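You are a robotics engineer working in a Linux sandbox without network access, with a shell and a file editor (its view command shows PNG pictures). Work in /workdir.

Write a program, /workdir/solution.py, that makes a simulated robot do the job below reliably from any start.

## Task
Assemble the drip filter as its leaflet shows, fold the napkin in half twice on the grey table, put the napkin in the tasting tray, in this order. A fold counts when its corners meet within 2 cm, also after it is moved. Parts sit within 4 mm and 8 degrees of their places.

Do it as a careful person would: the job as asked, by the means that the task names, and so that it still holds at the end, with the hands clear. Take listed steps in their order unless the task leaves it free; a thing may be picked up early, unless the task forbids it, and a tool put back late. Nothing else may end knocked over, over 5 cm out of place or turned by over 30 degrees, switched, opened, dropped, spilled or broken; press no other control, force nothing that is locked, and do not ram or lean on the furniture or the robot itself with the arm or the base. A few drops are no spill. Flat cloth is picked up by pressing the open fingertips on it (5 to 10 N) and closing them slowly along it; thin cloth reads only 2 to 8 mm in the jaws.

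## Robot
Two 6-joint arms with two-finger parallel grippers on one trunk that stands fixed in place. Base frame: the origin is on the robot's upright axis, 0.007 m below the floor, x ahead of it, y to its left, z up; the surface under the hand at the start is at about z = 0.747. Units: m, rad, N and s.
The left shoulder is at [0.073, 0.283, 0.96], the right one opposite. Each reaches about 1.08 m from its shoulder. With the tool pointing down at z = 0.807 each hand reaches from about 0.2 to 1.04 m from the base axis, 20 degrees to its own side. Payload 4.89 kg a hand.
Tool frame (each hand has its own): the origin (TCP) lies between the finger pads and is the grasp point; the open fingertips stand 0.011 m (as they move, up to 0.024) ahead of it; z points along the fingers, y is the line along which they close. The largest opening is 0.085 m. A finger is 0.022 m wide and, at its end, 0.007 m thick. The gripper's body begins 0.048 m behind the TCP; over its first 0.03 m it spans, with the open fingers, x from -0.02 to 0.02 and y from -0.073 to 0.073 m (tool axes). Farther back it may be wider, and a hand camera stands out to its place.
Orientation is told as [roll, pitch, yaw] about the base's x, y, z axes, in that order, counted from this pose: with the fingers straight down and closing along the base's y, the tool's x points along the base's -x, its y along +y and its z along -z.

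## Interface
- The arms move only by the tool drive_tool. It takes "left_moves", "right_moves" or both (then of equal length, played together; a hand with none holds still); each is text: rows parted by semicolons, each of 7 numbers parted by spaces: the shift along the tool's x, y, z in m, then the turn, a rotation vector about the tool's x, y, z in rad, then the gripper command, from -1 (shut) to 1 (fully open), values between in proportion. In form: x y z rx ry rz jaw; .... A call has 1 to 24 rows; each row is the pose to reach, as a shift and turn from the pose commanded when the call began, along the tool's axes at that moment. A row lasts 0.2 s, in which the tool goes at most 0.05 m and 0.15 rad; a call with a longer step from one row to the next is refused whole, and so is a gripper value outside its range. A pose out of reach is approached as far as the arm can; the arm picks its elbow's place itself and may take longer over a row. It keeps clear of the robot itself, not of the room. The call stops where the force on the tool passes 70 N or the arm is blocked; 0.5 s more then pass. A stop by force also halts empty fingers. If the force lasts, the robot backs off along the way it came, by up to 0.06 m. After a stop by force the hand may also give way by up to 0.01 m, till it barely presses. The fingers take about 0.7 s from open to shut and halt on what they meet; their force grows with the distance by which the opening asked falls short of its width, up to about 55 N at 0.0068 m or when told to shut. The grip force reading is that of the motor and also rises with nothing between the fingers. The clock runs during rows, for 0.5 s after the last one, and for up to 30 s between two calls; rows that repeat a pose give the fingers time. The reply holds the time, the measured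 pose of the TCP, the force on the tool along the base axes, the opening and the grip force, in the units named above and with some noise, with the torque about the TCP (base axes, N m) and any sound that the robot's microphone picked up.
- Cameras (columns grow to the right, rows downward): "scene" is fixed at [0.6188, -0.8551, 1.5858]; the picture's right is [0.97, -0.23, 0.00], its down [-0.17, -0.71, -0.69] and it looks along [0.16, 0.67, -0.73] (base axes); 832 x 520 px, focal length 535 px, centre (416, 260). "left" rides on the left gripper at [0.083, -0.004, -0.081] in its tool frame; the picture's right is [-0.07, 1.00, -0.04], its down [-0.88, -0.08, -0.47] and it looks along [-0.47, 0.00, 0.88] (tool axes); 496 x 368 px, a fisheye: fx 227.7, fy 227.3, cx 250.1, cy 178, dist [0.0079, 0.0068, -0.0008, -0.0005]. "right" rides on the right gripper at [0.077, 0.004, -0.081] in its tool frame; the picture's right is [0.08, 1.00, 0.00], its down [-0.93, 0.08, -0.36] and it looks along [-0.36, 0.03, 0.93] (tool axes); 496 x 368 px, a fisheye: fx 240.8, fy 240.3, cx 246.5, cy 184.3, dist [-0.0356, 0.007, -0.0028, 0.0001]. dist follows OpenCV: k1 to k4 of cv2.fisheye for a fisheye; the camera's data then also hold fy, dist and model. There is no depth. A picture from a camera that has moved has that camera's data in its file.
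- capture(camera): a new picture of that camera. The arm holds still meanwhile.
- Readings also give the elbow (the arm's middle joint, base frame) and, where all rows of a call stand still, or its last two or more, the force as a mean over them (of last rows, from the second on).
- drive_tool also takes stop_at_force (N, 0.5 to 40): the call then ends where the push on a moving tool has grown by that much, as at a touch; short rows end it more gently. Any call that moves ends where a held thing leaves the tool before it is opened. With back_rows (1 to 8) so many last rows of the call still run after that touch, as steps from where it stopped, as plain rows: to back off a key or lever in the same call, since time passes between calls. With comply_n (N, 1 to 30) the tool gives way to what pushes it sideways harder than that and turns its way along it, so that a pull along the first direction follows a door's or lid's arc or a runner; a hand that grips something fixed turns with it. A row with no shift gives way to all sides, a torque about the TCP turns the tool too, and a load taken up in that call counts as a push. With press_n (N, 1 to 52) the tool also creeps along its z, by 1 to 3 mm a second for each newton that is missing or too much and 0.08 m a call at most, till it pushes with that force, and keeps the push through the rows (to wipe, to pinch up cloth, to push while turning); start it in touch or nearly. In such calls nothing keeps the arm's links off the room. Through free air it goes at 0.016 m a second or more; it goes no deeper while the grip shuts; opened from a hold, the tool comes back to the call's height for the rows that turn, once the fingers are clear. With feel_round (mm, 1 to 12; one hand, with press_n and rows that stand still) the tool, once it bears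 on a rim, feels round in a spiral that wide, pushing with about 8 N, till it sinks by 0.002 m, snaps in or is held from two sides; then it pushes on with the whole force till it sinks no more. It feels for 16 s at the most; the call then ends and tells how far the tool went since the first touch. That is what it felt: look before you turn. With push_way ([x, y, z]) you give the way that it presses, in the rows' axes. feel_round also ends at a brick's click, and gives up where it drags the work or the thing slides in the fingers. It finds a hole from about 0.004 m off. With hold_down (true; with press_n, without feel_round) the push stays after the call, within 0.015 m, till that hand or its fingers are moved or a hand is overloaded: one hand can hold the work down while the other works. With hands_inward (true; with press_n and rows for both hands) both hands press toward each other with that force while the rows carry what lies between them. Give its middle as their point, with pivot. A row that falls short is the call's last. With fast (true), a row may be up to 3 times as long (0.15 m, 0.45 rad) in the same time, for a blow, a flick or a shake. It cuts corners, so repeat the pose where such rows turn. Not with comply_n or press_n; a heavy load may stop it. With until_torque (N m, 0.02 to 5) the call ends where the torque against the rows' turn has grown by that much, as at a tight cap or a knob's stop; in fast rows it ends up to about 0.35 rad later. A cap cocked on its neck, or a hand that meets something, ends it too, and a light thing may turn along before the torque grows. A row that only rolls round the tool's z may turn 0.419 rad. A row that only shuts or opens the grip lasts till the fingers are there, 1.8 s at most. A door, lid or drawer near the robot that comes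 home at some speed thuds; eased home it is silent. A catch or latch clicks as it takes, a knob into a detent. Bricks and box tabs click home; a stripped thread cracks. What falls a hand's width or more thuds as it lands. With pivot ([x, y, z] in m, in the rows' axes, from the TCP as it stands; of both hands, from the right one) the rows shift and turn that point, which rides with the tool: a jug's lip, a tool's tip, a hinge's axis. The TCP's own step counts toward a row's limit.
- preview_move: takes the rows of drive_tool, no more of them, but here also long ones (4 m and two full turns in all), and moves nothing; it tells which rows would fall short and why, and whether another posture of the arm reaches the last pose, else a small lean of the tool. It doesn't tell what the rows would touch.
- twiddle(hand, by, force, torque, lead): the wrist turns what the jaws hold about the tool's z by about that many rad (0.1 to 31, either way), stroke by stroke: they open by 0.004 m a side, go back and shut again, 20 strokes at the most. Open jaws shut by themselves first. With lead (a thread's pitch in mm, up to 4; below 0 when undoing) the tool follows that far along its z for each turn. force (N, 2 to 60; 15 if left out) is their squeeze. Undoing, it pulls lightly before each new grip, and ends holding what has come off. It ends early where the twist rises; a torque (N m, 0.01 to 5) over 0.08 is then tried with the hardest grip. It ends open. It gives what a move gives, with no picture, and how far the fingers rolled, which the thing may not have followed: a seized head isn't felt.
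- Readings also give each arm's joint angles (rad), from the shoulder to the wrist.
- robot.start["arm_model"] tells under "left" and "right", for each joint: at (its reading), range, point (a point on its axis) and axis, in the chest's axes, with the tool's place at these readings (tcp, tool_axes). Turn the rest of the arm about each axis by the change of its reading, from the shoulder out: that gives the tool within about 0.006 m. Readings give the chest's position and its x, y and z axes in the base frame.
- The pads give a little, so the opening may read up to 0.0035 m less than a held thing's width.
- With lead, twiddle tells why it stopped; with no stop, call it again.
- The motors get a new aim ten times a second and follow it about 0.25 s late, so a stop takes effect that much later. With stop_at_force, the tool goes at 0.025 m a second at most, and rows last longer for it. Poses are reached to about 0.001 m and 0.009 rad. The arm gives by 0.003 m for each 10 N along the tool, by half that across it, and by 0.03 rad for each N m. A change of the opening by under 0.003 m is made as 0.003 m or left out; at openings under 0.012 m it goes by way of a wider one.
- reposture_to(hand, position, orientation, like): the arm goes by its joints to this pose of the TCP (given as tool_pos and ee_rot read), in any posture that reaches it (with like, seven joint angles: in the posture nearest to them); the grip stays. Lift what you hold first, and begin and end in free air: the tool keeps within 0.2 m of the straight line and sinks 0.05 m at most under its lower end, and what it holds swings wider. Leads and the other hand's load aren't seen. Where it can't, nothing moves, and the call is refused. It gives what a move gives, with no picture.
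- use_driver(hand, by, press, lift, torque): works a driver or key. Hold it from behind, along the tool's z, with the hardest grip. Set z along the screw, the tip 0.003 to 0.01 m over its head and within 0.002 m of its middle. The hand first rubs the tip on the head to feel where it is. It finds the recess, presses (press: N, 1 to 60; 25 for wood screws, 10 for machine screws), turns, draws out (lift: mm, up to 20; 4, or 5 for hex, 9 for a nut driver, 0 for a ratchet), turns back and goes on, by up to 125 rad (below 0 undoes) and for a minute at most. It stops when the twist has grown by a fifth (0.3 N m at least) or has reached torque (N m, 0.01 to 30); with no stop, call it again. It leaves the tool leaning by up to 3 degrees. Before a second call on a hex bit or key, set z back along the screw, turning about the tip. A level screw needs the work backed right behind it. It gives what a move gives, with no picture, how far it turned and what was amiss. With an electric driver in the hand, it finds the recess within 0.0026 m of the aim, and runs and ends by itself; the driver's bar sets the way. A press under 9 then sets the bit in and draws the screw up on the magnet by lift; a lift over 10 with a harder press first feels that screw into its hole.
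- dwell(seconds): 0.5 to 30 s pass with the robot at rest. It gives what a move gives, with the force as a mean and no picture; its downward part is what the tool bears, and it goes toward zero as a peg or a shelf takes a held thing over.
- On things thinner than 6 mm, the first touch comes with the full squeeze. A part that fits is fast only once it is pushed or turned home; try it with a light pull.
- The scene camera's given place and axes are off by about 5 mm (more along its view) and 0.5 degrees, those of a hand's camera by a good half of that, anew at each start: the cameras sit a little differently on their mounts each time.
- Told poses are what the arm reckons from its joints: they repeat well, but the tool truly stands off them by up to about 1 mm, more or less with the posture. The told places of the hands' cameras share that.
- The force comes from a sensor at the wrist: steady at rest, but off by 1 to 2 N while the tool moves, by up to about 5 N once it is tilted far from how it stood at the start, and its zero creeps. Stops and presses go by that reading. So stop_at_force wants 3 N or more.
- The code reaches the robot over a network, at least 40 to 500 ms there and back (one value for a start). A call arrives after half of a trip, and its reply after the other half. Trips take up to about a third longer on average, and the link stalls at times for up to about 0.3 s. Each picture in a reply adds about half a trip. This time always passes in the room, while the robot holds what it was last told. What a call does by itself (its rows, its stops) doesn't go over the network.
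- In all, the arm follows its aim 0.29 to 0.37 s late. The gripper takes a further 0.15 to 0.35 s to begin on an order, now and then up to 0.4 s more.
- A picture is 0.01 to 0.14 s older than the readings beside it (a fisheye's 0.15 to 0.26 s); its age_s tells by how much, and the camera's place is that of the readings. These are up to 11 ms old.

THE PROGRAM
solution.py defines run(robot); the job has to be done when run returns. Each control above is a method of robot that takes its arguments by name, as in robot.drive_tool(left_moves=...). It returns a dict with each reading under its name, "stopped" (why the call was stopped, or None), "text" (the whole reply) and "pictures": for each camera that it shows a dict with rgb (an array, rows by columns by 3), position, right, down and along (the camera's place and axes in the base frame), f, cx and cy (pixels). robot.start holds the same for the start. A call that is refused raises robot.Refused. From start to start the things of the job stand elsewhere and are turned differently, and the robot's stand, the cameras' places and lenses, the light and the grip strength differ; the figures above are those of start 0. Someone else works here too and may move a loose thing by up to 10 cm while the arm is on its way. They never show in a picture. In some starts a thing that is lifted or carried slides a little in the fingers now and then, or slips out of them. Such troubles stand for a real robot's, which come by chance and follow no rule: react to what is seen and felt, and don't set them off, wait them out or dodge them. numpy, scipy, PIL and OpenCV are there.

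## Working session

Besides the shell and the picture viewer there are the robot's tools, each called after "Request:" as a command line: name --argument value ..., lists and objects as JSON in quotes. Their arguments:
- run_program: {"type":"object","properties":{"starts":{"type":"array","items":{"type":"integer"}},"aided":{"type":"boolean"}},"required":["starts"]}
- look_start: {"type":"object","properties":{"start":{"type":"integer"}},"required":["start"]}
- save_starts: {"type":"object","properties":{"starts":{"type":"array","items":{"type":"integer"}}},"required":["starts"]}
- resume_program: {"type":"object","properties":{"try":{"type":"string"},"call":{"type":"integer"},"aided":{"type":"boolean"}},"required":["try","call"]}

Start 0 reads:
time: 0.0
left_tool_pos: [0.607, 0.3364, 1.0716]
left_ee_rot: [0.0, 0.0, 0.0]
left_wrist_force: [0.0, 0.0, 0.0]
left_ft_torque: [0.0, 0.0, 0.0]
left_finger_gap: 0.0851
left_grip_force: 0.1
left_joint angles: [-0.093, 0.12, 0.0, 1.625, 1.745, 1.571, -0.093]
left_elbow: [0.111, 0.4181, 1.3821]
right_tool_pos: [0.5888, -0.1939, 1.0812]
right_ee_rot: [0.0, 0.0, 0.0]
right_wrist_force: [0.0, 0.0, 0.0]
right_ft_torque: [0.0, 0.0, 0.0]
right_finger_gap: 0.0851
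right_grip_force: 0.0
right_joint angles: [0.169, 0.168, 0.0, 1.546, 1.714, 1.571, 0.168]
right_elbow: [0.1289, -0.401, 1.3789]
chest position: [-0.0001, 0.0002, 0.96]
chest axes: [[1.0, 0.0, 0.0], [0.0, 1.0, 0.0], [0.0, 0.0, 1.0]]
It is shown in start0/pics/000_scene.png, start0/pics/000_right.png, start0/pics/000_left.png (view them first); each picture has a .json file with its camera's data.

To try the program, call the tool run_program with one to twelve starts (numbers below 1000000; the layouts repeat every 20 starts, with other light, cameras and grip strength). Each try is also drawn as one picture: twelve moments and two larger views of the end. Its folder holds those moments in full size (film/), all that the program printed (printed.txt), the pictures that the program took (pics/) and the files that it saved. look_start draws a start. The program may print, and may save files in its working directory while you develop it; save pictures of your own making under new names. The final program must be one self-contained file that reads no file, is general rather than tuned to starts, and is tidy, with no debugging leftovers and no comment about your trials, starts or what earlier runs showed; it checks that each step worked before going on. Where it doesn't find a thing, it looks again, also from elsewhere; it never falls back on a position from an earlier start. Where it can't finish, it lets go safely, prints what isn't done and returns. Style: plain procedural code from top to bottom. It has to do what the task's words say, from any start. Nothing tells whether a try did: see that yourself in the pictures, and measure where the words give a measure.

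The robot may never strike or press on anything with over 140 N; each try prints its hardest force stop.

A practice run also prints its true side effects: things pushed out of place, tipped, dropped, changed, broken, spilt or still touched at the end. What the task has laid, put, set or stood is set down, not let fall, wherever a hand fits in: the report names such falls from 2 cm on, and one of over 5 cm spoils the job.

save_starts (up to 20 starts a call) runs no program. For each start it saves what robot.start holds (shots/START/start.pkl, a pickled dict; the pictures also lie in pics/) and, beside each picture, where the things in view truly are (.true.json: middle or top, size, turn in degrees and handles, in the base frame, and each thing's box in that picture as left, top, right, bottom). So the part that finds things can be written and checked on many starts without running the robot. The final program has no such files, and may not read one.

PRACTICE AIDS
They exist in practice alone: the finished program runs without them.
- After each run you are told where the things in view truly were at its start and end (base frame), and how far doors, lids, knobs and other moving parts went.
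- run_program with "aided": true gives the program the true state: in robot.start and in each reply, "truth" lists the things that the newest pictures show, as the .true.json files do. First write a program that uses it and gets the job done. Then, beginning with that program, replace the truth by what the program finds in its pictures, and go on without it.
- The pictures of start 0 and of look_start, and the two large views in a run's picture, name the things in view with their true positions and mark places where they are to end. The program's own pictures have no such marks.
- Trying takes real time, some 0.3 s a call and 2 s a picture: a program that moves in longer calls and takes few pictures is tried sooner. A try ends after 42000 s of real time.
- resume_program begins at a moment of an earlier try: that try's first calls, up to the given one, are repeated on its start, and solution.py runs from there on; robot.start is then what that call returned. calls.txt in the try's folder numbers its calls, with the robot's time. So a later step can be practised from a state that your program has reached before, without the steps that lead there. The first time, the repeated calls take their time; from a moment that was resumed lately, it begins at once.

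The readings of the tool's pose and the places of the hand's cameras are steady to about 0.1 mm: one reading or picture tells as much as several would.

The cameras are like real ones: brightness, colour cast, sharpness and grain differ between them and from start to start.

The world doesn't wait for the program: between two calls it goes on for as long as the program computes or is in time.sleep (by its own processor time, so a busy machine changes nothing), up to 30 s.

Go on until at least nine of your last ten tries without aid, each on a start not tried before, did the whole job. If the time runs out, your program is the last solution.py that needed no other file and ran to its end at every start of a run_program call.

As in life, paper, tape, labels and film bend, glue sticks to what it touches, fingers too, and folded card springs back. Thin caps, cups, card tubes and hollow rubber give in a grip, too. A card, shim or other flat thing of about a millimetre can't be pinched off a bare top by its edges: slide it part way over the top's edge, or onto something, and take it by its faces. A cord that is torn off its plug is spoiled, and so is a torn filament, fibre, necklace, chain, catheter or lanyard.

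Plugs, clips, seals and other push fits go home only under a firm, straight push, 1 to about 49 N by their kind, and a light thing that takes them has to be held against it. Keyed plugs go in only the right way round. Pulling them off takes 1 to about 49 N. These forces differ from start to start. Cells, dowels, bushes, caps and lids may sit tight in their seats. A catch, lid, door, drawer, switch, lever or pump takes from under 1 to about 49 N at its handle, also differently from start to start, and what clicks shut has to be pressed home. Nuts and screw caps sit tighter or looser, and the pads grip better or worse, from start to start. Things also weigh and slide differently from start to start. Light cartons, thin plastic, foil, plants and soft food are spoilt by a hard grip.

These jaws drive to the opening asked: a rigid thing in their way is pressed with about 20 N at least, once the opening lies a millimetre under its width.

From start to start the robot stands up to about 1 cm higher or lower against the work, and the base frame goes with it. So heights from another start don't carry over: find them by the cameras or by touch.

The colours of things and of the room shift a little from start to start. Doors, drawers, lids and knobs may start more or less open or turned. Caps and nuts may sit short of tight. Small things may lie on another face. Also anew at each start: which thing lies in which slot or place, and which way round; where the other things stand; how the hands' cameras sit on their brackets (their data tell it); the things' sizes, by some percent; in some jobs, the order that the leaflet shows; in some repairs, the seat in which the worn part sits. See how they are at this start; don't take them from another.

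```bash
cd /workdir; ls -laR . | head -50; cat start0/pics/*.json; nproc; free -g; python3 --version
```

```text
.:
total 16
drwxr-xr-x  4 agent agent 4096 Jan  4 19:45 .
drwxr-xr-x 22 root  root  4096 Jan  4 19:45 ..
drwxr-xr-x  2 agent agent 4096 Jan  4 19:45 pics
drwxr-xr-x  3 agent agent 4096 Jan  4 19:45 start0

./pics:
total 8
drwxr-xr-x 2 agent agent 4096 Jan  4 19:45 .
drwxr-xr-x 4 agent agent 4096 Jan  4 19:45 ..

./start0:
total 12
drwxr-xr-x 3 agent agent 4096 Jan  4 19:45 .
drwxr-xr-x 4 agent agent 4096 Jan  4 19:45 ..
drwxr-xr-x 2 agent agent 4096 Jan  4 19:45 pics

./start0/pics:
total 1092
drwxr-xr-x 2 agent agent   4096 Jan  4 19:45 .
drwxr-xr-x 3 agent agent   4096 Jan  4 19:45 ..
-rw-r--r-- 1 agent agent    273 Jan  1  1970 000_left.json
-rw-r--r-- 1 agent agent 268288 Jan  1  1970 000_left.png
-rw-r--r-- 1 agent agent    274 Jan  1  1970 000_right.json
-rw-r--r-- 1 agent agent 272125 Jan  1  1970 000_right.png
-rw-r--r-- 1 agent agent    199 Jan  1  1970 000_scene.json
-rw-r--r-- 1 agent agent 551392 Jan  1  1970 000_scene.png
{"position": [0.5241, 0.3319, 1.1528], "right": [0.0677, 0.9971, 0.0347], "down": [0.8819, -0.076, 0.4652], "along": [0.4664, -0.001, -0.8845], "f": 227.7, "cx": 250.1, "cy": 178.0, "fy": 227.3, "dist": [0.0079, 0.0068, -0.0008, -0.0005], "model": "fisheye", "age_s": 0.21}{"position": [0.5115, -0.1909, 1.1606], "right": [-0.0841, 0.9965, -0.002], "down": [0.9281, 0.079, 0.3639], "along": [0.3628, 0.0287, -0.9314], "f": 240.8, "cx": 246.5, "cy": 184.3, "fy": 240.3, "dist": [-0.0356, 0.007, -0.0028, 0.0001], "model": "fisheye", "age_s": 0.228}{"position": [0.6188, -0.8551, 1.5858], "right": [0.9729, -0.2312, 0.0], "down": [-0.1682, -0.7077, -0.6862], "along": [0.1587, 0.6676, -0.7274], "f": 535.1, "cx": 416.0, "cy": 260.0, "age_s":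 0.048}2
               total        used        free      shared  buff/cache   available
Mem:               3           0           3           0           0           3
Swap:              0           0           0
Python 3.13.15
```

View /workdir/start0/pics/000_scene.png

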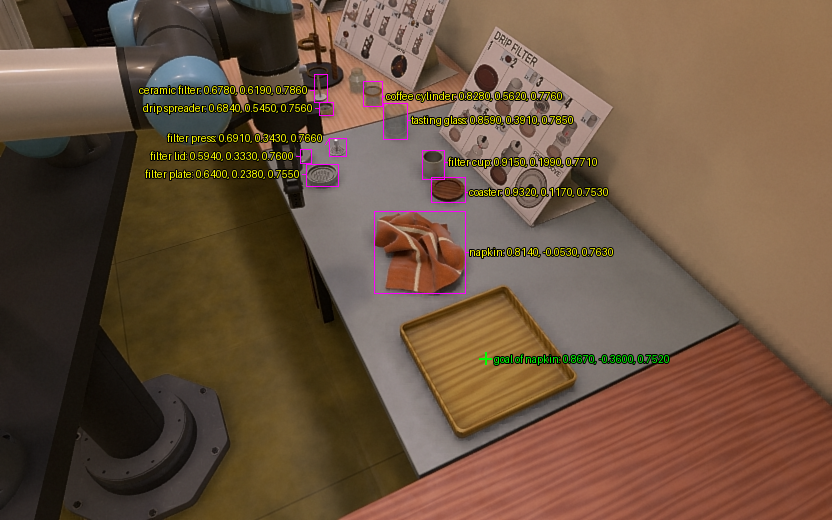

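View /workdir/start0/pics/000_left.png

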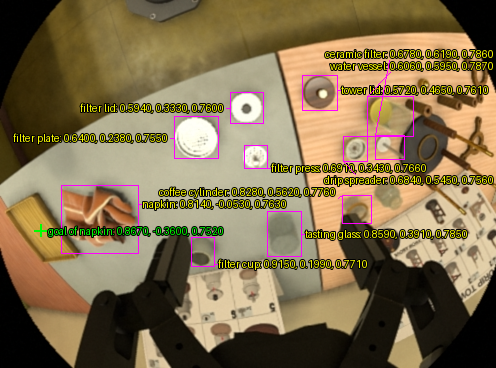

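View /workdir/start0/pics/000_right.png

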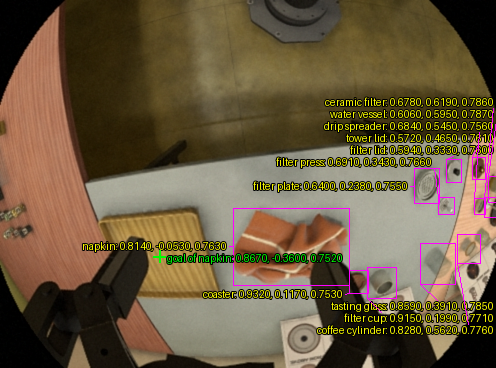

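Request:
save_starts --starts '[0,1,2,3,4,5,6,7,8,9,10,11,12,13,14,15,16,17,18,19]'

```text
shots/0: start.pkl, pics/000_scene.true.json, pics/000_right.true.json, pics/000_left.true.json
shots/1: start.pkl, pics/000_scene.true.json, pics/000_right.true.json, pics/000_left.true.json
shots/2: start.pkl, pics/000_scene.true.json, pics/000_right.true.json, pics/000_left.true.json
shots/3: start.pkl, pics/000_scene.true.json, pics/000_right.true.json, pics/000_left.true.json
shots/4: start.pkl, pics/000_scene.true.json, pics/000_right.true.json, pics/000_left.true.json
shots/5: start.pkl, pics/000_scene.true.json, pics/000_right.true.json, pics/000_left.true.json
shots/6: start.pkl, pics/000_scene.true.json, pics/000_right.true.json, pics/000_left.true.json
shots/7: start.pkl, pics/000_scene.true.json, pics/000_right.true.json, pics/000_left.true.json
shots/8: start.pkl, pics/000_scene.true.json, pics/000_right.true.json, pics/000_left.true.json
shots/9: start.pkl, pics/000_scene.true.json, pics/000_right.true.json, pics/000_left.true.json
shots/10: start.pkl, pics/000_scene.true.json, pics/000_right.true.json, pics/000_left.true.json
shots/11: start.pkl, pics/000_scene.true.json, pics/000_right.true.json, pics/000_left.true.json
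shots/12: start.pkl, pics/000_scene.true.json, pics/000_right.true.json, pics/000_left.true.json
shots/13: start.pkl, pics/000_scene.true.json, pics/000_right.true.json, pics/000_left.true.json
shots/14: start.pkl, pics/000_scene.true.json, pics/000_right.true.json, pics/000_left.true.json
shots/15: start.pkl, pics/000_scene.true.json, pics/000_right.true.json, pics/000_left.true.json
shots/16: start.pkl, pics/000_scene.true.json, pics/000_right.true.json, pics/000_left.true.json
shots/17: start.pkl, pics/000_scene.true.json, pics/000_right.true.json, pics/000_left.true.json
shots/18: start.pkl, pics/000_scene.true.json, pics/000_right.true.json, pics/000_left.true.json
shots/19: start.pkl, pics/000_scene.true.json, pics/000_right.true.json, pics/000_left.true.json
```

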